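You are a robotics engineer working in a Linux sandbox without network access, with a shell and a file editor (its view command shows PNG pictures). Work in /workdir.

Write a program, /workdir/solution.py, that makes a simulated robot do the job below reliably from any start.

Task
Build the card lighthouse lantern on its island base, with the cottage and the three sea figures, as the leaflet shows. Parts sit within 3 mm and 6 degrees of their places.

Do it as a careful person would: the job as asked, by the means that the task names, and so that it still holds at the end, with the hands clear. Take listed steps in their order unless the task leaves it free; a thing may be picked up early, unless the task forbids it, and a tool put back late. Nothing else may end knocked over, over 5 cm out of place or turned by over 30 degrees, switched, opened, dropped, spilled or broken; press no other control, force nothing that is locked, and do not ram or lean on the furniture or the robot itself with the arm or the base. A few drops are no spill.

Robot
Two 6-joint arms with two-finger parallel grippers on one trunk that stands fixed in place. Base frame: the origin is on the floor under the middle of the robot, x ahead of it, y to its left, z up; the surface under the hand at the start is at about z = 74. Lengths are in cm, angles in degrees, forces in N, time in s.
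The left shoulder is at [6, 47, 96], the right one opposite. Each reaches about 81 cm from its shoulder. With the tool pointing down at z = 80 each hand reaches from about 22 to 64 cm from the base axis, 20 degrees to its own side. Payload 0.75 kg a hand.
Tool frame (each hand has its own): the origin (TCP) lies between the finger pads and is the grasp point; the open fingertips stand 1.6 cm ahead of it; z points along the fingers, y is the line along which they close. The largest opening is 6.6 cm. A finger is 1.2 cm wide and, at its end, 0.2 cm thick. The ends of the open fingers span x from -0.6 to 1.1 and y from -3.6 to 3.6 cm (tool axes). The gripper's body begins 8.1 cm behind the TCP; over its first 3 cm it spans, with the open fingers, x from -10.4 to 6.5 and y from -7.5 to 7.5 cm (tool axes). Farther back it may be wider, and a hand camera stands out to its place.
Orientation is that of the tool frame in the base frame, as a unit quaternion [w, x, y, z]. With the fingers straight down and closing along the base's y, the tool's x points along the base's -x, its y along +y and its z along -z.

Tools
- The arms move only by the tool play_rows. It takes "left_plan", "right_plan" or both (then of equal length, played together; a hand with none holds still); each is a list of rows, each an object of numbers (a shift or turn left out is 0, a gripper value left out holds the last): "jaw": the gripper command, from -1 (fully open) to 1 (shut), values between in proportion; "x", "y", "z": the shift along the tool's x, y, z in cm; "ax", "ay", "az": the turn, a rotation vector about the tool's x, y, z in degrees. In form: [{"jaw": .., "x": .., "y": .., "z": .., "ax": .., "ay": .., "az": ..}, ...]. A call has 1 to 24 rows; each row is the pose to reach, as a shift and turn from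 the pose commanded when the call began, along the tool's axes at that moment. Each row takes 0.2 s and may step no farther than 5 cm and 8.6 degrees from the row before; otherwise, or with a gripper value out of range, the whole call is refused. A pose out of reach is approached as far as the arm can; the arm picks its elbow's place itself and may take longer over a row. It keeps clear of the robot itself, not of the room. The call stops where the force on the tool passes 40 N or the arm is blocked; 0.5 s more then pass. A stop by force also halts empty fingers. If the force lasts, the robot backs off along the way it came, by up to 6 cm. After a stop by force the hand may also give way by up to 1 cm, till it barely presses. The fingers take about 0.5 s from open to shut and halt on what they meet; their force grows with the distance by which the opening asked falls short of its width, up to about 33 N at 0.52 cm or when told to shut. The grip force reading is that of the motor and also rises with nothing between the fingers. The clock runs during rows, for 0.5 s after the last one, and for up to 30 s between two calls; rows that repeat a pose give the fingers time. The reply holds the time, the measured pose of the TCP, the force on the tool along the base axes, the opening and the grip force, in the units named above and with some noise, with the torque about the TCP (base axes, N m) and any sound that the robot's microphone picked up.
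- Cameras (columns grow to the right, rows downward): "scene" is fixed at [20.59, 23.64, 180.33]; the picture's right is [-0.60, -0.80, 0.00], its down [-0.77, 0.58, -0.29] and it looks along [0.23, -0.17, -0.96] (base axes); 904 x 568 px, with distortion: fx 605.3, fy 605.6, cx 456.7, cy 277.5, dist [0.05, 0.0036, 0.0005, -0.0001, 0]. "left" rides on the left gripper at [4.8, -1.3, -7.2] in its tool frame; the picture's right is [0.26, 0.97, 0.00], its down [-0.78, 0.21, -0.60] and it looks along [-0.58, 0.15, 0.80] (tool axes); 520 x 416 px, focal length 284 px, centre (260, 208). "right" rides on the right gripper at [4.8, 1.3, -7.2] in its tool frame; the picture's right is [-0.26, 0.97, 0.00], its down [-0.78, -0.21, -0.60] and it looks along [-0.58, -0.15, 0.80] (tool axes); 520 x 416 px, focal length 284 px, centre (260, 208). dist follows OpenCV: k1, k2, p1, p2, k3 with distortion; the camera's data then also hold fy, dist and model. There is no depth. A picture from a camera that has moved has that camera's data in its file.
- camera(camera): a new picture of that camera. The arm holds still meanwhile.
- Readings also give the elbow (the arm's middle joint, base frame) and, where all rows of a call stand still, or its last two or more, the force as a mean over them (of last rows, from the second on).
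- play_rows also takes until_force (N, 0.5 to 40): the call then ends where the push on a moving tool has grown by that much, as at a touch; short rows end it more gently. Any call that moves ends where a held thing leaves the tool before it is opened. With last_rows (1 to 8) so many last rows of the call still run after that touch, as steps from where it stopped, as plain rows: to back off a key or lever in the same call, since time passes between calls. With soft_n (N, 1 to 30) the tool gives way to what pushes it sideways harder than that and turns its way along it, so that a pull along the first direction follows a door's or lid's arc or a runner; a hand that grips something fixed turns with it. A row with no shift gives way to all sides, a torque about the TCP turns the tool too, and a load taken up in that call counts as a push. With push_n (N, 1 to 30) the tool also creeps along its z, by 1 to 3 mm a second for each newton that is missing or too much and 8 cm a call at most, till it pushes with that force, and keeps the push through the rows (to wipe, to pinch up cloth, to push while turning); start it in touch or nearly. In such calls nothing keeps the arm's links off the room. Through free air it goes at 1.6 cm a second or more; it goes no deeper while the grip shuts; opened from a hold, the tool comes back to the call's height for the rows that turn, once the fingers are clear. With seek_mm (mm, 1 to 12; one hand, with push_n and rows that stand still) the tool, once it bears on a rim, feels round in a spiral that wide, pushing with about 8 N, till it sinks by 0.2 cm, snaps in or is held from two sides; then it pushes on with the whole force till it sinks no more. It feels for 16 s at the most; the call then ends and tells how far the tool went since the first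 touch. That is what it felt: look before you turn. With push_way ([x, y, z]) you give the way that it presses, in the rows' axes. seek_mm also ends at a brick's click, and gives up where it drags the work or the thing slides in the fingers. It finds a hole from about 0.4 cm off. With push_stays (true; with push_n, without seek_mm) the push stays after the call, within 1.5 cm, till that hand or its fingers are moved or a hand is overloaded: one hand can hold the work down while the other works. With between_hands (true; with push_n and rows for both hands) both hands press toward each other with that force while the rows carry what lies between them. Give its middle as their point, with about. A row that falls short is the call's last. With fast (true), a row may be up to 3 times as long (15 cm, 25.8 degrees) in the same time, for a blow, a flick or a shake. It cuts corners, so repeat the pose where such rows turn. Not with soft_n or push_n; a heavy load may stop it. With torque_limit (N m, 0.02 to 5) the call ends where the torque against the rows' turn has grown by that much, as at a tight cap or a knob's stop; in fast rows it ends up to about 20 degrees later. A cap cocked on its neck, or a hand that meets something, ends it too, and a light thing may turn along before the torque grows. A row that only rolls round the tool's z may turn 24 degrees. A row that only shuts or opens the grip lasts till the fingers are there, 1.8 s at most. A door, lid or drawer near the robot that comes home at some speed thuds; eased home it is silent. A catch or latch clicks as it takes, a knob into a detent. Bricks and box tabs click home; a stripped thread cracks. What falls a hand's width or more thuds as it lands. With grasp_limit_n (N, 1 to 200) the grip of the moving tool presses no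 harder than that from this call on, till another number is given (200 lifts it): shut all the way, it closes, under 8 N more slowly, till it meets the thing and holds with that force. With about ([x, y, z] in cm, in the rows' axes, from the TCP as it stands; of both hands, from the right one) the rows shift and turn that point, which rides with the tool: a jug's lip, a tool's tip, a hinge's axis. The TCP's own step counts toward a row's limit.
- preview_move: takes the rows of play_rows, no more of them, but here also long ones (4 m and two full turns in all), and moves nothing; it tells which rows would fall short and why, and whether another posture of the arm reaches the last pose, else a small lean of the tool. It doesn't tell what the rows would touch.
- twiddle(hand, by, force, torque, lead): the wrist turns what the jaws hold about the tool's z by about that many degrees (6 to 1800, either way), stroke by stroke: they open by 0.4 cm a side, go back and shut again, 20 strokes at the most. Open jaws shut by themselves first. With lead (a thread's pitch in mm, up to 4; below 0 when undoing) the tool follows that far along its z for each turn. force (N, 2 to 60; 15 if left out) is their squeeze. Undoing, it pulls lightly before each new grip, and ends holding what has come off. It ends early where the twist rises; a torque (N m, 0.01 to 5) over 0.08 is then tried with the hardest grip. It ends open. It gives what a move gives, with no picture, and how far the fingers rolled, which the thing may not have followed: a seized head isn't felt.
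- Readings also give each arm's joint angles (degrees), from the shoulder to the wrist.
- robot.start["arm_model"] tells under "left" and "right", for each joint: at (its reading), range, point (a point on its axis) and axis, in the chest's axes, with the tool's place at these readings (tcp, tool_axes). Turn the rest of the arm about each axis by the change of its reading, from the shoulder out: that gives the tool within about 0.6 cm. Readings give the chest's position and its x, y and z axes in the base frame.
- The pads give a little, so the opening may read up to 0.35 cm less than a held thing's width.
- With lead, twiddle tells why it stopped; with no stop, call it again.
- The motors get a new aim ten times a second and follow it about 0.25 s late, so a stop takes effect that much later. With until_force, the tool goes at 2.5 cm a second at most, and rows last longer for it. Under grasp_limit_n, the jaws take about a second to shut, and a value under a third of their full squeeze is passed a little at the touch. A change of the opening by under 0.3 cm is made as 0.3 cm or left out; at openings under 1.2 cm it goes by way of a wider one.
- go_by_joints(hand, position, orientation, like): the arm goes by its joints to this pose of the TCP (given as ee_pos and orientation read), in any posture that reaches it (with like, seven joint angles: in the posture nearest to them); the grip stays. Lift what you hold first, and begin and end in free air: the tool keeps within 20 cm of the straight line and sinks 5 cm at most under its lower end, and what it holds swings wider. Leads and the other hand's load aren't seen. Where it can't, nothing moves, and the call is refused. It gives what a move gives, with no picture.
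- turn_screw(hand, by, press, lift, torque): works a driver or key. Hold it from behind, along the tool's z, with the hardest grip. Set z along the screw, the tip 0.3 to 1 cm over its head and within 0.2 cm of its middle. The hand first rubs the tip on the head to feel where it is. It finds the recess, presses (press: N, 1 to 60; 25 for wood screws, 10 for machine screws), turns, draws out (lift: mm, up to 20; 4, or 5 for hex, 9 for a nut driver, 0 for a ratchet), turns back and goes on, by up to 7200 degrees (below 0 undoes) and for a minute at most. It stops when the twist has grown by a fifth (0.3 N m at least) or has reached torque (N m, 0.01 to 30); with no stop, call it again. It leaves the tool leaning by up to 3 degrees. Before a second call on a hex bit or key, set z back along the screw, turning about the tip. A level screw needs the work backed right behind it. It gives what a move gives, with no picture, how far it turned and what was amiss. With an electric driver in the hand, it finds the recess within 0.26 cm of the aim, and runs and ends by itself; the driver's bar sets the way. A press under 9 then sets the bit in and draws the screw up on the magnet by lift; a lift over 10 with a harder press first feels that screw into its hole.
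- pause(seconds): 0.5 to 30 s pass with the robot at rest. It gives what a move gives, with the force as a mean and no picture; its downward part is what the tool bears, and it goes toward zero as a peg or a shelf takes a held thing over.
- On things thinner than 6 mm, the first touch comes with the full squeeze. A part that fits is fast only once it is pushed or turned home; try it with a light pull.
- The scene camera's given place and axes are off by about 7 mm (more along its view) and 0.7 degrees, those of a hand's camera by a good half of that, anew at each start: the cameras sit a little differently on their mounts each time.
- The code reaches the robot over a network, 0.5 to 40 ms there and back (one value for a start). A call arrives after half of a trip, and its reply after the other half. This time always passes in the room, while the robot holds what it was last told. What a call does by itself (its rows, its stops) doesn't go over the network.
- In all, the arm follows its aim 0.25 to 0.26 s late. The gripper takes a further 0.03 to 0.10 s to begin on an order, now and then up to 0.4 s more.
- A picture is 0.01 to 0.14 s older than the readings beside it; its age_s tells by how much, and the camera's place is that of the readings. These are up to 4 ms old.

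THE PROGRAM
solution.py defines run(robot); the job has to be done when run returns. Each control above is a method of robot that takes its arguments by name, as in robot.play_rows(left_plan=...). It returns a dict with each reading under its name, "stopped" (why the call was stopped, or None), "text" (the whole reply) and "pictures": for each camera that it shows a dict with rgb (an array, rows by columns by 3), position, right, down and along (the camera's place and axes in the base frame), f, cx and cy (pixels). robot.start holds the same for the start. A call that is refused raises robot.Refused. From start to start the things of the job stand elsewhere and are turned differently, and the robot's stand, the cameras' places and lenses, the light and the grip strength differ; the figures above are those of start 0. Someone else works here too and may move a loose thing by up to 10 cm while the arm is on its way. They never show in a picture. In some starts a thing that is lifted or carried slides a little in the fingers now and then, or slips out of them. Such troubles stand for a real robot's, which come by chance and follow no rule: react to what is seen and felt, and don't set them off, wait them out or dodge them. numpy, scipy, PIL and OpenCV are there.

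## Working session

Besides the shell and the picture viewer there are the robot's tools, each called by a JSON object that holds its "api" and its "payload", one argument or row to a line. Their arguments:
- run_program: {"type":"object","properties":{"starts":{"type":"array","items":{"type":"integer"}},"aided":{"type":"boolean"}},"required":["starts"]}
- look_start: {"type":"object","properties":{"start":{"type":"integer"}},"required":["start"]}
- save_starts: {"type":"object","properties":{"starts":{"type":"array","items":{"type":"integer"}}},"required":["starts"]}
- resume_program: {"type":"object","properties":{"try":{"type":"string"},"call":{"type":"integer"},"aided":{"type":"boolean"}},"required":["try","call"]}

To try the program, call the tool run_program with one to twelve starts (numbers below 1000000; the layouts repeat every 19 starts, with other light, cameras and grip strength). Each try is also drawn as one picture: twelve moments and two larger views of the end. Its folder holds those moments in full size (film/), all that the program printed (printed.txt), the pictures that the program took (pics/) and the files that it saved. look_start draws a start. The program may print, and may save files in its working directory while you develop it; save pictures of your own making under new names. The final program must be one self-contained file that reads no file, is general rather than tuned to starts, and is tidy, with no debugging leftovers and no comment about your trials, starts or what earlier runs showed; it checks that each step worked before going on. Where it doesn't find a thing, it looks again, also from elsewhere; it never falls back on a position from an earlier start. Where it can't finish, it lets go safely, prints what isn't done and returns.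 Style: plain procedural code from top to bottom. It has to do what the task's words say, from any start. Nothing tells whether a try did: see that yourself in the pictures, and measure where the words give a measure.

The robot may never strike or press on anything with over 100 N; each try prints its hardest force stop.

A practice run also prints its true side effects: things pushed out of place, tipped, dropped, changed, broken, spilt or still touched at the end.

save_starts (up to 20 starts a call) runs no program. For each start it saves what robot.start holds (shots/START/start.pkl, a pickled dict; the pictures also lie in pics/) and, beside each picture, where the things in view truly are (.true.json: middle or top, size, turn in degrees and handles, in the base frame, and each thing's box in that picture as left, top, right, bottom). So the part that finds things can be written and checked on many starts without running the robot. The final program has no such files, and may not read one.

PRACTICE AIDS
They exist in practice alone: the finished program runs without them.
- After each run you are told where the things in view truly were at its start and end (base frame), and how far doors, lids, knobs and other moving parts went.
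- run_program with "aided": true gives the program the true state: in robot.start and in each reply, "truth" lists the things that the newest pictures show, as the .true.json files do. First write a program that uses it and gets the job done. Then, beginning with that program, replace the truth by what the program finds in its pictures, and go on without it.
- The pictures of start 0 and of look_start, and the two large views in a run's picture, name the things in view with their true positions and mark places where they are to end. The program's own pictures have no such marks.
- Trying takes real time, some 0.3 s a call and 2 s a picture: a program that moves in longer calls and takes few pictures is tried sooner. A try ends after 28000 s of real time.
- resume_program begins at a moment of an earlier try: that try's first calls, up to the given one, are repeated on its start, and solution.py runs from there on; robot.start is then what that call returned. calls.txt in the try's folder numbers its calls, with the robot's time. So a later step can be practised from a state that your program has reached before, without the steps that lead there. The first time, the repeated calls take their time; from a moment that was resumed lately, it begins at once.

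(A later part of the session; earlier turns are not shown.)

```bash
cd /workdir; cat dev/p7_work.py
```

```text
# ---------------------------------------------------------------- taking and leaving

def holding(hand):
    width = GRIPS[kind_of(hand['load'])][0]
    return max(width - .6, .035) < hand['opening'] < width + .3


def hover(hand, T, height):
    """The pose, so far out of a grip, from which the nimble joints alone bring the tool down to pose T."""
    q = posture_for(hand, T)
    return true_tool(hand, q + nimble_step(hand, q, height * way_out(T), apply(T, CONTACT)))


def approach(hand, name, grip):
    """Look at a part from close by and bring the open fingers round it. Returns the tool's pose on the part."""
    kind = kind_of(name)
    pieces, points = pieces_of(loose_opening(kind)), clutter(standing(name))
    hold = inv(things[name]['pose']) @ best_spin(hand, kind, things[name]['pose'], grip, pieces, points, 4)[1]
    T = things[name]['pose'] @ hold
    hand['failures'].append(T)
    way, focus = way_out(T), pose(CONTACT)
    wide = min(clearance(pose(h * way) @ T, pieces_of(WIDEST), points) for h in (0, 4)) > .7
    opening = WIDEST if wide else loose_opening(kind)
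    if opening < hand['opening']:
        set_jaws(hand, opening)
    travel(hand, posture_for(hand, pose(4 * way - 3 * T[:3, 2]) @ T))
    set_jaws(hand, opening)
    for attempt in range(3):
        view, planned = look(hand), T
        if not confirm([view], name):
            forget(name)
        review(view)
        T = things[name]['pose'] @ hold if name in things else pose()
        if world['leads'] or norm(gap(T, planned) / np.repeat([2, 12], 3)) > 1:
            hand['failures'].pop()
            give_up(f'things by the {kind} are not where they were')
        if attempt and norm(astray(hand, hover(hand, T, 2.6), focus)) < .5:
            break
        steer(hand, hover(hand, T, 2.6), focus, .2, way)
    tolerance = np.array((.2, .07, .2) if kind in CARDS else (.15, .12, .15))
    for height in (1.7, .8, 0, 0, 0):
        point = apply(hand['tool'], CONTACT)
        ease(hand, apply(T, CONTACT) + height * way - point, point)
        note('   descent', astray(hand, pose(height * way) @ T, focus))  #DBG
        if norm(astray(hand, T, focus) / tolerance) < 1:
            break
    return hold


def take(hand, name, grip):
    """Grip a part and lift it."""
    kind, hold = kind_of(name), approach(hand, name, grip)
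    miss = gap(inv(hand['tool']) @ things[name]['pose'] @ hold @ pose(CONTACT), pose(CONTACT))
    note('  grasp miss', miss, truth(name))  #DBG
    if norm(miss[:3]) > .6:
        give_up(f'the hand did not reach the {kind}')
    set_jaws(hand, 0, 200 if kind in CARDS else 10)
    hand.update(load=name, grip=pose(CONTACT + miss[:3] * (1, 0, 1), miss[3:] * Y) @ pose(-CONTACT) @ inv(hold))
    note('  gripped', name, hand['opening'])  #DBG
    if not holding(hand):
        doubt(name, .3, 5)
        let_go(hand)
        give_up(f'the {kind} was not gripped')
    if things[name].pop('racked', False):
        world['empty holders'].append((holder_of(kind), things[name]['pose'], None))
    believe(name, hand['tool'] @ hand['grip'], .02, .3)
    doubt_grip(hand)
    if not half_in(name):
        creep(hand, 3.5 * Z, foot(hand))
    hand['failures'].clear()


def foot(hand):
    return things[hand['load']]['pose'][:3, 3]


def neighbours(name, T):
    """The two gables or parts of the tower that are nearest to a pose."""
    distances = {part: norm(middle(part) - T[:3, 3]) for part in filter(seated, GABLES + ROUND) if part != name}
    return sorted((part for part in distances if distances[part] < 6.5), key=distances.get)[:2]


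def insight(hand, tool, name, fixed):
    """How much a picture from this pose of a hand tells about a part's place against fixed things."""
    view, bodies = dict(hand['lens'], pose=tool @ hand['mount']), scenery(hand, tool)
    spread = np.zeros((6, 6))
    for names in ([name], fixed):
        points, _, normals, _ = outline(view, [b for b in bodies if b['name'] in names],
                                        [b for b in bodies if b['name'] not in names], 6, np.array([-2., 2.]))
        J = np.einsum('ni,nij->nj', normals, flow(view, points, things[name]['pose'][:3, 3]))
        spread += inv(J.T @ J + inv(spread_of(.5, 5)))
    return inv(spread + spread_of(.01, .2))


def post_watch(hand, name, T):
    """Bring the free hand's camera to where it best sees a part meet its place, the tool at pose T.

    Returns the hands that watch.
    """
    far, spot = other(hand), (T @ hand['grip'])[:3, 3]
    sweep = np.vstack([arm_points(hand, posture_for(hand, raised(T, h)), pieces_now(hand)) for h in (0, 4, 8)])
    fixed = ['island'] + neighbours(name, T @ hand['grip'])
    for distances, leans in (((17, 21, 26), (5, 20, 35)), ((26, 33), (20, 35, 50))):
        hand['tool'] = raised(T, 1)
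        things[name]['pose'] = hand['tool'] @ hand['grip']
        own, options = insight(hand, hand['tool'], name, fixed), []
        for cost, tool in vantages(far, spot + 1.5 * Z, distances, leans, sweep)[:40]:
            spread = inv(own + insight(far, tool, name, fixed))
            blur = np.sqrt(np.trace(spread[:3, :3]) + np.trace(spread[3:5, 3:5]) * .05 ** 2)
            options.append((cost + 40 * blur, tool))
        refresh()
        for cost, tool in sorted(options, key=lambda option: option[0])[:4]:
            path = route(far, posture_for(far, tool))
            note('  watch', cost, tool[:3, 3] - spot, path and len(path))  #DBG
            if path:
                drive(far, path)
                widen(far)
                return [hand, far]
    park(far)
    widen(far)
    return [hand, far]


def watch(eyes, name):
    """Look at a part, and at what it joins, with these hands."""
    views = [look(hand) for hand in eyes]
    for part in neighbours(name, things[name]['pose']):
        for view in views:
            sight(view, part)
    return confirm(views, name)


def check_load(eyes):
    """Make sure of how the part lies in the hand: it may have slid."""
    hand = eyes[0]
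    for scale in (4, 8, 8):
        if holding(hand) and watch(eyes, hand['load']):
            return
        doubt_grip(hand, scale)
    give_up(f"the {kind_of(hand['load'])} is not seen in the hand")


def check_support(eyes, name):
    """Make sure that the part which is to bear the held one is still there."""
    views = [look(hand) for hand in eyes]
    if not any(sight(view, name) for view in views) and any(vanished(view, name) for view in views):
        if confirm(views, name) is False:
            forget(name)
            give_up(f'the {name} has left its place')


def doubt_gables(name):
    """A wall or the roof may have tipped the gables, mostly both alike, within the play of their slots."""
    if name in WALLS + ('roof',):
        alike = np.zeros(len(world['spread']))
        for gable in filter(seated, GABLES):
            doubt(gable, 0, (0, .7, 0))
            alike[ROWS[gable]][3:] = 1.3 * things['island']['pose'][:3, 0] @ things[gable]['pose'][:3, :3]
        world['spread'] += np.outer(alike, alike)


def aim(hand, height):
    """The pose of the tool that has the held part so high over its place.

    The ribs under the roof have to pass between the gables' tips before they can draw them upright.
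    """
    support, place = hand['target']
    if hand['load'] == 'roof' and height > .5:
        place = pose(sum(apply(off_seat(name), 7 * Z)[0] for name in filter(seated, GABLES)) / 2 * Y) @ place
    return raised(things[support]['pose'] @ place @ inv(hand['grip']), height)


def miss(hand, height):
    """The way from the held part to so high over its place."""
    return (aim(hand, height) @ hand['grip'])[:3, 3] - foot(hand)


def stir(hand, height, level, rounds):
    """Circle waist and wrist about the held part's place, so that from a rim it slips down to a level."""
    J, centre, drift = leverage(hand, foot(hand))[:2, [0, 4]], hand['command'], np.zeros(2)
    for k in range(6 * rounds):
        drift = np.clip(drift + .3 * np.linalg.solve(J.T @ J + .002 * np.eye(2), J.T @ miss(hand, height)[:2]), -.6, .6)
        phase = np.radians(60 * k)
        waist, wrist = drift + (1 + k / 16) * np.array([.5 * np.sin(phase), -.8 * np.cos(phase)])
        glide(hand, centre + (waist, 0, 0, 0, wrist, 0))
        note('    stir', k, miss(hand, height))  #DBG
        if foot(hand)[2] < level:
            break
    return foot(hand)[2] < level


def lower(hand, height, guided=True, rounds=2):
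    """Whether the held part goes down, lowered in short steps straight at its place or on the shoulder's arc."""
    while miss(hand, height)[2] < -.14:
        way = miss(hand, height)
        drop = way[2] / np.ceil(-way[2] / .9)
        level = foot(hand)[2] + drop + .13
        ease(hand, np.r_[way[:2], drop] if guided else drop * slant(hand, foot(hand)), foot(hand))
        note('  lowered' if guided else '  dipped', hand['load'], miss(hand, height))  #DBG
        if guided and miss(hand, height)[2] > -.25:
            break
        if foot(hand)[2] > level and not stir(hand, height, level, rounds):
            return False
    return True


def line_up(hand, gate, lead):
    """Ease the held part on to the arc along which the shoulder will lower it to a height, by a lead above that."""
    for _ in range(4):
        arc = slant(hand, foot(hand))
        way = miss(hand, gate) + lead * arc
        note('  lining', hand['load'], way - way[2] * arc, way[2])  #DBG
        if norm(way - way[2] * arc) < .06 and abs(way[2]) < .25:
            break
        ease(hand, way, foot(hand))


def poise(eyes, place):
    """Hold the part over the mouth of its place, on the arc along which the shoulder will lower it there.

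    A wrist that leans gives a little on the way down, so a figure's arc crosses its slot slightly higher up.
    """
    hand, kind = eyes[0], kind_of(eyes[0]['load'])
    tolerance, higher = (.045, .045, .22) if kind in CARDS else (.06, .06, .22), .15 * (kind in FIGURE_SLOTS)
    for _ in range(5):
        check_load(eyes)
        q = posture_for(hand, aim(hand, place['entry'] + higher))
        q[1] += (place['lead'] - higher) / leverage(hand, foot(hand))[2, 1]
        if norm(q - np.clip(q, LOWEST, HIGHEST)) > 1:
            give_up(f'the {kind} has turned in the hand')
        frame = pose(foot(hand))
        frame[:3, 2] = slant(hand, foot(hand))
        T, focus = true_tool(hand, q), inv(hand['tool']) @ frame
        note('  seen', hand['load'], astray(hand, T, focus), gap(T, hand['tool'])[3:], truth(hand['load']))  #DBG
        if norm(astray(hand, T, focus) / tolerance) < 1.3:
            return
        steer(hand, T, focus, tolerance)


def enter(eyes, place):
    """Bring the held part into the mouth of its place."""
    hand = eyes[0]
    rounds = 4 if kind_of(hand['load']) in CARDS else 2 if hand['load'] in ROUND else 1
    for _ in range(4):
        poise(eyes, place)
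        for lead in np.arange(place['lead'], .4, -.8)[1:]:
            line_up(hand, place['entry'], lead)
        if lower(hand, max(place['entry'] - .35, 0), False, rounds):
            return
        ease(hand, miss(hand, place['entry'] + place['lead'] + .5)[2] * slant(hand, foot(hand)), foot(hand))
        doubt_grip(hand)
        doubt_gables(hand['load'])
    give_up(f"the {kind_of(hand['load'])} does not go in")


def interlock(eyes):
    """Bring the notches of the held wall down over the gables. Raised far, it would draw them out."""
    hand = eyes[0]
    lower(hand, NOTCH + .7)
    for _ in range(4):
        watch(eyes, hand['load'])
        note('  straddling', miss(hand, NOTCH), truth(hand['load']))  #DBG
        if miss(hand, NOTCH)[2] > .6:
            break
        line_up(hand, NOTCH, min(-miss(hand, NOTCH)[2], .6))
        if lower(hand, NOTCH - .65, False, 1):
            break
        ease(hand, .4 * slant(hand, foot(hand)), foot(hand))
        doubt_grip(hand, 2)


def plumb(hand):
    """The joints have play: draw the held part, and with it those below, straight over its place on the island."""
    for _ in range(3):
        way = ((things['island']['pose'] @ SEATS[hand['load']]['pose'])[:3, 3] - foot(hand)) * (1, 1, 0)
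        note('  plumb', hand['load'], way)  #DBG
        if norm(way) < .1:
            break
        ease(hand, way, foot(hand))
    for name in filter(seated, ROUND):
        doubt(name, (.06, .06, 0), 0)


def choose_place(hand, places):
    """The first of some places that the held part can be put in, with the tool's pose there and the drop left.

    If there is none, the part is set down as it is held.
    """
    kind = kind_of(hand['load'])
    pieces, points = pieces_of(loose_opening(kind)), clutter(standing())
    for place in places:
        options = [(*best_spin(hand, kind, raised(place['pose'], drop), inv(hand['grip']), pieces, points,
                               place['clear'] - drop), drop) for drop in place['drops']]
        cost, T, drop = min(options, key=lambda option: option[0] + .2 * option[2])
        if cost < np.inf:
            return place, T, drop
    put_down(hand)
    give_up(f'the {kind} was held askew')


def second_looks(eyes, name):
    """Look at a part as the hands stand, then from other places. Yields each time whether it has been seen."""
    seen = watch(eyes, name)
    yield seen
    for hand in hands.values():
        for _, T in vantages(hand, middle(name), (19, 25), (30, 15, 45))[:1]:
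            travel(hand, posture_for(hand, T))
            widen(hand)
            seen = watch([hand], name) or seen
            yield seen


def off_seat(name):
    """A part's pose in the frame of its seat."""
    return inv(seat_of(name)['pose']) @ things[name]['pose']


def half_in(name):
    """Whether a part is a wall that stands between the gables, where it may only go down."""
    return name in WALLS and norm(off_seat(name)[:2, 3]) < 1 and off_seat(name)[2, 3] < NOTCH + .7


def verify(eyes, name, T, final=True):
    """Make sure that a part is to be seen about pose T and, if that is final, that it sits in its seat.

    A roof that is only a little off may have a rib outside a gable, so the limit is closer at its first try.
    """
    limit = world['first limits'].pop(name, .28) if final else np.inf
    believe(name, T, .15, 3)
    for seen in second_looks(eyes, name):
        offset = off_seat(name)
        note('  left', name, seen, offset[:3, 3], angle(offset[:3, 2], Z), truth(name))  #DBG
        if seen and (not final or norm(offset[:3, 3]) < limit and angle(offset[:3, 2], Z) < 5.5):
            things[name].update(seated=final, score=2)
            return
    things[name]['seated'] = False
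    if not seen:
        forget(name)
    give_up(f'the {kind_of(name)} is not where it was put')


def leave(hand, places):
    """Lower the held part into a place, let go and see whether it sits there."""
    name, (place, T, drop) = hand['load'], choose_place(hand, places)
    support = things[place['support']]
    target = inv(support['pose']) @ raised(T, -drop) @ hand['grip']
    hand['target'] = place['support'], target
    if half_in(name):
        eyes = post_watch(hand, name, T)
    else:
        travel(hand, posture_for(hand, aim(hand, place['clear'] + .5)))
        doubt_grip(hand)
        eyes = post_watch(hand, name, T)
        come_in(hand, aim(hand, place['clear']))
        if place['support'] != 'island':
            check_support(eyes, place['support'])
        enter(eyes, place)
    if name in WALLS and place['final']:
        interlock(eyes)
    lower(hand, drop)
    doubt_gables(name)
    if watch(eyes, name) and miss(hand, drop)[2] < -.25:
        lower(hand, drop)
    if place['final'] and kind_of(name) not in CARDS:
        plumb(hand)
    note('  in', name, miss(hand, drop), hand['q'], truth(name))  #DBG
    let_go(hand)
    doubt_gables(name)
    verify(eyes, name, support['pose'] @ target, place['final'])
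    if place['final'] and name in ROUND:
        pin(name, support['pose'] @ target, (.05, .05, .015), (.2, .2, 90))


def put_down(hand):
    """Set the held part down on the mat just as it is held. A wall between the gables stays there."""
    name, pieces, points = hand['load'], pieces_now(hand), clutter(standing())
    if half_in(name):
        return let_go(hand)
    options = []
    for spot in free_spots(standing()):
        for yaw in range(0, 360, 30):
            T = pose(spot, yaw * Z) @ pose(-middle(name)) @ hand['tool']
            T = raised(T, MAT + .2 - (apply(T, pieces['points'])[:, 2] - pieces['margins']).min())
            options.append((awkwardness(hand, T, pieces, points, 4), T))
    cost, T = min(options, key=lambda option: option[0])
    if cost == np.inf:
        give_up(f'there is no room to put the {kind_of(name)} down')
    travel(hand, posture_for(hand, raised(T, 4)))
    come_in(hand, T)
    let_go(hand)
    forget(name)


def let_go(hand):
    name, hand['load'] = hand['load'], None
    set_jaws(hand, loose_opening(kind_of(name)))
    creep(hand, 4 * way_out(hand['tool']), apply(hand['tool'], CONTACT))
    widen(hand)
```

```bash
cd /workdir; cat dev/p6_grasp.py
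```

```text
# ---------------------------------------------------------------- seats and grips

def seat(spot, z, entry, support='island', yaw=0, lead=.45, clear=0, drops=(0,)):
    """A part's place on the island, with the heights over it at which it enters, is clear and may be let go.

    The part is lined up by its lead above the entry.
    """
    return dict(pose=pose((*spot, z), yaw * Z), entry=entry, lead=lead, clear=max(entry + lead + 1.5, clear + 2),
                drops=drops, support=support, final=True)


COTTAGE = np.mean(GABLE_SLOTS, axis=0)
NOTCH = 2.3
EASY_REACH = (38, 4)
LANTERN = DECK + 5 * DRUM['height'] + GALLERY_DECK
SEATS = {
    'gable a': seat(GABLE_SLOTS[0], DECK - 1, 1, yaw=90),
    'gable b': seat(GABLE_SLOTS[1], DECK - 1, 1, yaw=90),
    'wall a': seat(COTTAGE + (1.92, 0), DECK, 4.9, drops=(0, .8, 1.35, 1.65)),
    'wall b': seat(COTTAGE - (1.92, 0), DECK, 4.9, drops=(0, .8, 1.35, 1.65)),
    'roof': seat(COTTAGE, DECK + 3.65, 1.15, clear=2.6),
    **{name: seat(SPIGOT, DECK + k * DRUM['height'], DRUM['spigot'], (('island',) + ROUND)[k])
       for k, name in enumerate(ROUND[:6])},
    'light': seat(SPIGOT, LANTERN, .6, 'gallery', clear=1.1),
    'glazing': seat(SPIGOT, LANTERN, .6, 'gallery', lead=2.9),
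    'dome': seat(SPIGOT, LANTERN + GLAZING_TOP - DOME_PLUG, DOME_PLUG, 'glazing'),
    **{name: seat(spot, DECK - 1, 1) for name, spot in FIGURE_SLOTS.items()}}

# The point of the tool that meets a part, and for each kind its width and the places where it may be met.
CONTACT = np.array([.36, 0, 1.15])
GRIPS = dict(
    gable=(.2, [(0, 0, 5.3)]), wall=(.2, [(0, y, 3.5) for y in (0, -.7, .7, -1.3, 1.3, -1.7, 1.7)]),
    roof=(1.55, [(0, 0, 4.25)]),
    **{name: (2 * radius - .22, [(0, 0, 2.)]) for name, radius in zip(ROUND, DRUMS)},
    gallery=(5.66, [(0, 0, 1.2)]), light=(2.4, [(0, 0, 1.6)]), glazing=(3.99, [(0, 0, 3.85)]),
    dome=(4.6, [(0, 0, 1.35)]), whale=(.2, [(0, 0, 3.5), (0, -1.3, 3.7), (0, -2, 3.6)]),
    seahorse=(.2, [(0, 0, 4.9)]), boat=(.2, [(0, 0, 4.5)]))


def seated(name):
    return things.get(name, {}).get('seated', False)


def seat_of(name):
    """Where a part belongs, going by the part that bears it where that is in place."""
    entry = SEATS[name]
    if seated(entry['support']):
        T = things[entry['support']]['pose'] @ inv(SEATS[entry['support']]['pose']) @ entry['pose']
        return dict(entry, pose=T)
    return dict(entry, pose=things['island']['pose'] @ entry['pose'])


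def spins(kind):
    """The turns about its upright axis that leave a part as it was."""
    count = 24 if kind in ROUND else 1 if kind in FIGURE_SLOTS else 2
    return [pose(turn=360 * k / count * Z) for k in range(count)]


def grips(kind):
    """Poses of the tool on a part, and what speaks against each."""
    azimuths = (0,) if kind in ROUND else (0, 90) if kind == 'roof' else (90, -90) if kind in FIGURE_SLOTS else (90,)
    leans = np.r_[-175:-60:10, -60:61:5, 65:180:10] if kind in ROUND else np.r_[-60:61:5]
    return [(pose(place) @ leaning(azimuth, lean) @ pose(-CONTACT),
             .06 * place[1] ** 2 + .4 * (min(abs(lean), 90) / 45) ** 2)
            for place in GRIPS[kind][1] for azimuth in azimuths for lean in leans]


def loose_opening(kind):
    return min(GRIPS[kind][0] + 1.2, WIDEST)


def way_out(T):
    """The upward direction in which open fingers leave a part."""
    return unit(Z - T[2, 1] * T[:3, 1])


def awkwardness(hand, T, pieces, points, clear, worst=np.inf):
    """What speaks against the tool coming down to this pose from so far above it."""
    if T[2, 2] > -.35 or abs(T[2, 1]) > .6:
        return np.inf
    cost = strain_at(hand, T) + 4 * T[2, 1] ** 2
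    if cost < worst:
        above = pose(clear * way_out(T)) @ T
        cost += strain_at(hand, above) / 2
        cost += sum(2 * np.exp(-norm(gap(T, failed) / np.repeat([6, 25], 3)) ** 2) for failed in hand['failures'])
    if cost < worst:
        room = min(clearance(T, pieces, points), clearance(above, pieces, points))
        return cost + 2 * max(.9 - room, 0) ** 2 if room > .1 else np.inf
    return np.inf


def best_spin(hand, kind, T, grip, pieces, points, clear):
    """The least awkward of the tool poses that hold a part at pose T in this grip."""
    best = (np.inf, T @ grip)
    for spin in spins(kind):
        cost = awkwardness(hand, T @ spin @ grip, pieces, points, clear, best[0])
        best = min(best, (cost, T @ spin @ grip), key=lambda entry: entry[0])
    return best


def ratings(kind, T, scene, clear, heights=(0,)):
    """For each hand and grip, how awkward it is to take or leave a part at this pose."""
    pieces, points = pieces_of(loose_opening(kind)), clutter(scene)
    if kind == 'roof':
        points = np.vstack([points, apply(T, SPARSE[kind][SPARSE[kind][:, 2] < 3])])
    costs = [[[best_spin(hand, kind, raised(T, h), grip, pieces, points, clear - h)[0] + .2 * h + cost / 2
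               for h in heights] for grip, cost in grips(kind)] for hand in hands.values()]
    return np.min(costs, axis=2)


def free_spots(scene):
    """Three spots on the mat, well apart and away from all things."""
    points, spots = clutter(scene), []
    grid = [(x, y, 0) for x in range(-16, 8, 2) for y in range(-14, 29, 2) if x < -12 or y > 18]
    grid = apply(things['island']['pose'], grid)
    merit = norm(grid[:, None, :2] - points[::5, :2], axis=-1).min(1, initial=9)
    merit -= .04 * norm(grid[:, :2] - EASY_REACH, axis=1)
    for _ in range(3):
        spots.append(grid[merit.argmax()])
        merit[norm(grid - spots[-1], axis=1) < 9] = -9
    return spots


def resting_places(name, scene):
    """Free places where a part may be set down, to be taken anew."""
    kind, kit = kind_of(name), things['island']['pose']
    if half_in(name):
        return []
    if kind in CARDS:
        slots = [seat_of(figure) for figure in FIGURE_SLOTS if kind in FIGURE_SLOTS and figure != kind]
        slots += [dict(seat((0, 0), 0, .9), pose=T) for holder, T, _ in world['empty holders']
                  if holder == holder_of(kind)]
        return [dict(slot, final=False) for slot in slots
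                if all(norm(T[:2, 3] - slot['pose'][:2, 3]) > 2 for T in scene.values() if T is not kit)]
    turns = [pose(turn=yaw * Z) for yaw in range(0, 180, 45)] if kind == 'roof' else [pose()]
    if kind in ROUND and things[name]['pose'][2, 2] < .5:
        turns += [pose(turn=yaw * Z) @ pose(turn=90 * Y) for yaw in range(0, 360, 45)]
    places = []
    for spot in free_spots(scene):
        for T in turns:
            shift = spot - apply(T, SHAPES[kind]['centre']) * (1, 1, 0) - apply(T, SPARSE[kind])[:, 2].min() * Z
            places.append(dict(seat((0, 0), 0, 0, clear=1), pose=pose(shift) @ T, final=False))
    return places


def plan(name, scene, early=None):
    """The next move of a part on its way to the seat: cost, hand, grip and the place to leave it.

    Where no good grip serves both ends, the part goes by way of one or two resting places.  With an
    early scene, it has to go to a resting place now, and on to its seat in the later scene.
    """
    kind, goal = kind_of(name), seat_of(name)
    last = ratings(kind, goal['pose'], scene, goal['clear'], goal['drops'])
    first = ratings(kind, things[name]['pose'], early or scene, 4)
    options = [] if early else [((first + last).min(), first + last, goal)]
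    if early or options[0][0] > 4:
        places = resting_places(name, {**scene, **(early or {})} if kind in CARDS else early or scene)
        stages = [ratings(kind, place['pose'], scene, place['clear']) for place in places]
        onward = [(stage + last).min() for stage in stages]
        for stage, direct, place in zip(stages, onward, places):
            rest = min(direct, min((stage + second).min() + cost + 2 for second, cost in zip(stages, onward)))
            options.append(((first + stage).min() + rest + 1.5, first + stage, place))
    cost, table, place = min(options, key=lambda option: option[0], default=(np.inf, first, goal))
    side, number = np.unravel_index(table.argmin(), table.shape)
    return cost, list(hands.values())[side], grips(kind)[number][0], place


def scene_before(name):
    """The bench as it will be when a part's turn comes."""
    before = STEPS[:STEPS.index(name)]
    return {**standing(name), **{done: seat_of(done)['pose'] for done in before}}
```

```bash
cd /workdir; grep -n "PLAN wall a" runs/032_start152/log.txt | head -2; awk '/PLAN wall a/{f=1} f' runs/032_start152/log.txt | grep -v -E "travel|steer" | head -125 | cut -c1-190
```

```text
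259:96|197|512 PLAN wall a 2.69 right 45.00 True [56.24 -2.26 76.47]
378:146|264|619 PLAN wall a inf left 60.00 True [56.24 -2.26 76.47]
96|197|512 PLAN wall a 2.69 right 45.00 True [56.24 -2.26 76.47]
99|205|518 PIC 26 right [1.17 1.11 1.13]
99|205|518   sight right island 0.95 298 [0.04 0.11 -0.10 -0.07 0.08 -0.12] sd [0.19 0.14 0.19 0.27 0.29 0.29]
99|205|518   sight right wall a 0.92 70 [0.00 -0.03 -0.03 -0.13 -0.34 0.02] sd [0.05 0.06 0.06 0.43 0.30 0.27]
99|205|518   sight right wall a 0.93 71 [0.00 -0.01 -0.01 -0.09 -0.23 0.03] sd [0.02 0.05 0.05 0.40 0.25 0.21]
99|205|518   sight right wall b 0.93 108 [-0.02 -0.02 0.01 0.17 -0.41 0.01] sd [0.02 0.05 0.05 0.33 0.29 0.22]
99|205|519   sight right whale 1.00 138 [-0.02 -0.04 -0.01 0.16 -0.14 0.03] sd [0.02 0.05 0.04 0.27 0.29 0.29]
99|205|519   sight right seahorse 1.00 28 [-0.02 -0.01 -0.01 0.06 0.06 0.20] sd [0.03 0.04 0.04 0.30 0.35 0.55]
99|205|519   sight right boat 0.91 49 [-0.00 -0.01 -0.01 0.19 0.05 0.15] sd [0.03 0.04 0.04 0.41 0.51 0.61]
106|213|524 PIC 27 right [1.27 1.20 1.22]
106|213|524   sight right island 0.93 233 [0.03 0.08 0.01 0.04 0.10 -0.08] sd [0.08 0.05 0.08 0.15 0.16 0.15]
106|213|525   sight right wall a 0.94 145 [0.01 -0.04 0.01 0.03 -0.22 0.20] sd [0.03 0.04 0.04 0.35 0.23 0.20]
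106|213|525   sight right wall a 0.94 146 [-0.00 -0.03 0.02 -0.02 -0.18 0.15] sd [0.01 0.04 0.03 0.25 0.20 0.16]
106|213|525   sight right wall b 0.80 82 [-0.01 0.01 0.00 0.13 -0.13 0.10] sd [0.02 0.04 0.03 0.28 0.25 0.19]
106|213|525   sight right whale 0.93 82 [-0.01 0.00 -0.02 0.18 0.01 0.10] sd [0.02 0.04 0.03 0.24 0.25 0.24]
106|213|525   sight right seahorse 0.95 21 [-0.01 -0.01 0.01 -0.02 0.09 0.03] sd [0.02 0.03 0.03 0.29 0.33 0.47]
107|214|526     ease [0.20 0.85 0.00 0.00 -1.03 0.00] [0.04 -0.28 -0.08 -0.12 -0.35 -0.21]
107|214|526    descent [0.13 0.20 0.16]
108|215|526     ease [0.18 1.20 0.00 0.00 -0.58 0.00] [-0.00 -0.07 -0.00 -0.31 0.04 -0.01]
108|215|526    descent [-0.03 -0.05 0.05]
109|216|527     ease [0.29 0.78 0.00 0.00 -1.16 0.00] [0.05 -0.16 -0.03 -0.15 -0.13 0.03]
109|216|527    descent [0.07 0.05 0.08]
109|216|527   grasp miss [0.07 0.05 0.08 -0.27 -0.35 0.55] ([53.0, -25.4, 76.9], -90.0, 90)
110|218|533   gripped wall a 0.09
112|224|542   watch 1.60 [-10.57 4.76 7.28] 1
117|230|550 PIC 28 right [1.23 1.18 1.19]
117|230|551   sight right island 0.94 231 [0.12 0.16 0.07 0.05 -0.07 -0.11] sd [0.11 0.10 0.09 0.26 0.26 0.26]
118|230|551 PIC 29 left [1.14 1.08 1.08]
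118|230|552   sight left island 0.89 382 [-0.05 0.08 -0.06 0.12 0.23 0.04] sd [0.12 0.11 0.09 0.29 0.28 0.30]
118|230|552   sight left gable b 0.69 104 [0.01 0.00 -0.01 -0.13 0.02 -0.05] sd [0.03 0.03 0.04 0.41 0.64 0.42]
118|230|552   sight right gable a 0.84 130 [0.01 0.05 -0.03 -0.04 0.10 0.06] sd [0.03 0.04 0.03 0.23 0.24 0.25]
118|230|553   sight left gable a 0.84 112 [-0.00 0.01 -0.01 -0.09 0.00 0.04] sd [0.02 0.02 0.02 0.22 0.21 0.23]
118|230|553   sight right wall a 0.88 182 [-0.01 0.01 0.05 -0.23 0.05 -0.24] sd [0.05 0.20 0.18 3.55 0.90 0.90]
118|230|553   sight left wall a 0.81 178 [0.04 -0.04 -0.06 -0.15 0.07 0.08] sd [0.04 0.09 0.07 0.66 0.37 0.36]
118|230|553   seen wall a [0.42 0.37 -1.28] [0.76 -0.47 0.11] ([56.6, -2.3, 85.1], -90.0, 90)
122|236|559 PIC 30 right [1.17 1.11 1.13]
122|236|559   sight right island 0.97 223 [-0.03 0.02 0.01 -0.03 0.07 0.03] sd [0.04 0.04 0.04 0.14 0.15 0.15]
123|236|560 PIC 31 left [1.08 1.02 1.02]
123|236|561   sight left island 0.95 410 [0.01 0.00 0.03 -0.02 -0.01 0.01] sd [0.03 0.03 0.03 0.11 0.12 0.12]
123|236|561   sight right gable a 0.98 176 [-0.01 0.02 -0.04 0.02 0.04 0.07] sd [0.02 0.03 0.03 0.20 0.21 0.21]
123|236|561   sight left gable a 0.81 100 [0.00 0.01 0.01 -0.10 0.01 0.04] sd [0.02 0.02 0.02 0.18 0.19 0.19]
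123|236|561   sight left gable b 0.75 135 [0.01 -0.00 0.01 -0.20 -0.04 0.02] sd [0.03 0.02 0.03 0.34 0.55 0.32]
123|236|562   sight right wall a 0.90 188 [-0.00 0.00 0.01 0.02 0.06 -0.06] sd [0.01 0.03 0.02 0.32 0.32 0.29]
123|236|562   sight left wall a 0.78 151 [0.02 0.01 -0.01 0.09 0.02 0.06] sd [0.03 0.03 0.03 0.30 0.27 0.25]
123|236|562   seen wall a [-0.02 -0.00 0.15] [-0.10 -0.02 -0.07] ([56.8, -2.1, 83.7], -90.0, 91)
124|237|564     ease [0.00 0.56 0.00 0.00 -0.00 0.00] [-0.00 0.12 0.20 -0.19 -0.20 -0.10]
124|237|564   dipped wall a [0.05 0.14 0.30]
125|238|566     ease [0.17 0.59 0.00 0.00 -0.79 0.00] [-0.01 0.12 -0.11 -0.08 0.09 0.01]
125|238|566   lowered wall a [0.01 0.04 -0.53]
126|239|569     ease [0.07 0.49 0.00 0.00 -0.48 0.00] [-0.04 -0.02 -0.07 -0.02 -0.12 -0.32]
126|239|569   lowered wall a [-0.13 0.02 -0.07]
127|239|570 PIC 32 right [1.22 1.17 1.18]
127|239|571   sight right island 0.95 177 [-0.02 0.02 -0.02 0.06 -0.10 0.07] sd [0.03 0.04 0.03 0.12 0.13 0.13]
128|239|572 PIC 33 left [1.06 1.01 1.00]
128|239|573   sight left island 0.96 415 [-0.00 -0.01 0.00 -0.04 0.04 0.04] sd [0.03 0.02 0.02 0.10 0.10 0.10]
128|239|573   sight right gable b 0.85 70 [0.02 -0.01 0.03 -0.05 0.14 -0.05] sd [0.03 0.04 0.03 0.30 0.49 0.29]
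128|239|573   sight left gable b 0.81 134 [0.00 -0.00 0.01 -0.20 -0.03 0.06] sd [0.02 0.02 0.02 0.27 0.34 0.25]
128|239|574   sight right gable a 0.95 144 [0.04 -0.01 0.00 -0.06 -0.02 -0.08] sd [0.02 0.03 0.02 0.18 0.19 0.18]
128|239|574   sight left gable a 0.82 93 [0.00 0.00 0.02 -0.02 0.01 0.12] sd [0.02 0.01 0.02 0.17 0.18 0.17]
128|239|574   sight right wall a 0.88 167 [-0.00 -0.00 0.01 0.02 -0.07 -0.00] sd [0.01 0.02 0.02 0.23 0.23 0.22]
128|239|575   sight left wall a 0.62 92 [0.01 -0.00 -0.01 -0.07 -0.02 0.07] sd [0.02 0.03 0.02 0.24 0.23 0.21]
128|239|575   straddling [-0.12 0.02 -0.78] ([56.9, -2.2, 81.6], -90.0, 90)
128|239|575   lining wall a [0.04 0.12 0.00] -0.18
129|241|579     ease [0.11 0.17 0.00 0.00 -0.33 0.00] [-0.02 0.12 0.13 -0.19 0.25 0.04]
129|241|579   lining wall a [0.08 0.11 0.00] 0.27
130|242|582     ease [0.09 -0.21 0.00 0.00 -0.40 0.00] [0.04 0.24 0.14 -0.08 -0.60 -0.12]
130|242|582   lining wall a [-0.18 -0.03 0.00] 0.35
131|242|584     ease [0.00 -0.33 0.00 0.00 0.47 0.00] [-0.02 0.13 -0.14 -0.09 0.20 0.00]
131|242|584   lining wall a [0.00 0.04 0.00] 0.09
132|243|586     ease [0.00 0.50 0.00 0.00 -0.00 0.00] [-0.01 0.05 -0.08 -0.09 -0.01 -0.09]
132|243|586   dipped wall a [-0.02 0.07 -0.56]
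133|244|589     ease [0.00 0.48 0.00 0.00 -0.00 0.00] [0.01 0.01 0.02 -0.20 0.02 -0.10]
133|244|589   dipped wall a [0.10 0.21 0.06]
134|244|589 PIC 34 right [1.35 1.27 1.29]
134|244|589   sight right island 0.86 142 [-0.04 0.00 -0.02 0.05 -0.13 0.08] sd [0.03 0.03 0.03 0.11 0.11 0.11]
135|244|591 PIC 35 left [1.10 1.05 1.04]
135|244|591   sight left island 0.89 379 [-0.00 -0.02 0.00 0.01 -0.04 -0.03] sd [0.03 0.02 0.02 0.09 0.09 0.10]
135|244|592   sight right gable b 0.88 157 [-0.17 -0.17 0.10 1.24 -1.49 -0.20] sd [0.02 0.10 0.02 1.50 0.32 0.23]
135|244|592   sight left gable b 0.88 128 [-0.04 -0.09 -0.01 0.63 -0.14 -0.13] sd [0.02 0.03 0.02 0.40 0.25 0.20]
135|244|592   sight right gable a 0.86 46 [-0.02 0.02 0.01 -0.23 -0.10 0.02] sd [0.02 0.06 0.02 0.97 0.18 0.17]
135|244|592   sight left gable a 0.80 100 [0.00 0.03 0.01 0.04 -0.04 0.04] sd [0.02 0.04 0.02 0.63 0.17 0.16]
135|244|592   sight right wall a 0.86 101 [-0.00 -0.01 0.01 -0.01 -0.09 0.03] sd [0.01 0.02 0.02 0.20 0.20 0.18]
135|244|593   sight left wall a 0.69 85 [0.00 0.00 -0.01 0.01 -0.07 -0.01] sd [0.02 0.02 0.02 0.22 0.21 0.19]
135|244|593   in wall a [-0.02 0.21 0.09] [32.09 63.50 39.49 43.14 56.59 -74.88] ([56.7, -2.3, 80.1], -90.0, 90)
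139|251|600 PIC 36 right [1.14 1.09 1.10]
139|251|601   sight right island 0.99 275 [0.12 0.03 0.01 -0.02 0.02 -0.04] sd [0.05 0.05 0.04 0.15 0.15 0.15]
140|251|601 PIC 37 left [1.08 1.03 1.02]
140|251|602   sight left island 0.96 418 [0.01 0.02 -0.01 0.04 -0.02 0.04] sd [0.03 0.02 0.02 0.09 0.09 0.09]
140|251|603   sight right gable a 0.86 157 [0.05 0.16 -0.05 -1.78 0.06 0.01] sd [0.02 0.10 0.03 1.50 0.18 0.17]
140|251|603   sight left gable a 0.83 89 [0.01 0.05 -0.00 0.00 -0.00 -0.19] sd [0.02 0.03 0.02 0.45 0.16 0.15]
140|251|603   sight left gable b 0.74 106 [-0.01 0.03 -0.01 -0.70 -0.05 -0.04] sd [0.02 0.06 0.02 1.00 0.24 0.19]
140|251|603   sight right wall a 0.87 42 [0.13 -0.07 -0.02 -0.04 -0.42 0.42] sd [0.18 0.18 0.15 3.00 3.00 3.00]
140|251|604   sight left wall a 0.56 53 [0.02 -0.05 0.01 0.22 -0.27 0.45] sd [0.04 0.17 0.11 2.87 0.79 0.78]
140|251|605   sight left wall a 0.67 60 [0.13 -0.07 -0.07 -0.56 -6.13 -0.01] sd [0.37 0.40 0.32 6.65 6.05 6.05]
140|251|605   sight right wall a 0.95 35 [0.16 -0.05 -0.06 -0.01 0.06 -1.65] sd [0.19 0.07 0.10 0.83 2.42 2.09]
140|251|605   wider wall a [True, False] [True, True]
140|251|605   left wall a True [0.51 -0.16 -0.12] 5.49 ([56.9, -2.2, 78.5], -90.0, 91)
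143|257|609 PIC 38 left [1.13 1.07 1.06]
143|257|610   sight left island 0.97 392 [0.02 0.01 -0.01 0.17 0.05 -0.07] sd [0.08 0.08 0.07 0.24 0.24 0.24]
143|257|610   sight left gable b 0.79 138 [-0.01 -0.01 -0.03 0.04 -0.05 -0.11] sd [0.02 0.03 0.03 0.35 0.25 0.20]
143|257|610   sight left gable a 0.82 131 [0.01 0.04 -0.01 0.23 -0.07 -0.03] sd [0.02 0.02 0.02 0.26 0.18 0.16]
143|257|610   sight left wall a 0.71 48 [-0.02 -0.02 0.05 0.14 0.52 -0.17] sd [0.04 0.03 0.04 0.82 0.81 0.67]
143|257|610   left wall a True [0.49 -0.17 -0.09] 5.19 ([56.9, -2.2, 78.5], -90.0, 91)
146|264|614 PIC 39 right [1.01 0.96 0.96]
146|264|615   sight right island 0.98 401 [0.01 0.00 -0.08 0.02 0.15 -0.07] sd [0.11 0.09 0.10 0.26 0.27 0.27]
146|264|615   sight right gable b 0.83 144 [-0.03 -0.01 0.00 -0.03 0.08 -0.35] sd [0.02 0.03 0.03 0.29 0.24 0.20]
146|264|616   sight right gable a 0.82 140 [-0.00 0.01 0.01 0.07 0.01 -0.05] sd [0.02 0.02 0.02 0.22 0.18 0.16]
146|264|616   sight right wall a 0.61 29 [-0.08 0.07 0.04 0.78 1.51 -0.74] sd [0.03 0.03 0.03 0.62 0.73 0.55]
146|264|616   left wall a True [0.40 -0.12 -0.07] 4.20 ([56.9, -2.2, 78.5], -90.0, 91)
146|264|616 TROUBLE the wall is not where it was put
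146|264|619 PLAN wall a inf left 60.00 True [56.24 -2.26 76.47]
146|264|619 TROUBLE the wall cannot be reached
146|264|623 PLAN wall a inf left 60.00 True [56.24 -2.26 76.47]
146|264|623 TROUBLE the wall cannot be reached
146|264|624 PLAN wall a inf left 60.00 True [56.24 -2.26 76.47]
146|264|624 TROUBLE the wall cannot be reached
146|264|625 PLAN wall a inf left 60.00 True [56.24 -2.26 76.47]
146|264|625 TROUBLE the wall cannot be reached
146|264|626 PLAN wall a inf left 60.00 True [56.24 -2.26 76.47]
146|264|626 TROUBLE the wall cannot be reached
146|264|627 PLAN wall a inf left 60.00 True [56.24 -2.26 76.47]
146|264|627 TROUBLE the wall cannot be reached
146|264|629 PLAN wall a inf left 60.00 True [56.24 -2.26 76.47]
146|264|629 TROUBLE the wall cannot be reached
146|264|630 PLAN wall a inf left 60.00 True [56.24 -2.26 76.47]
```

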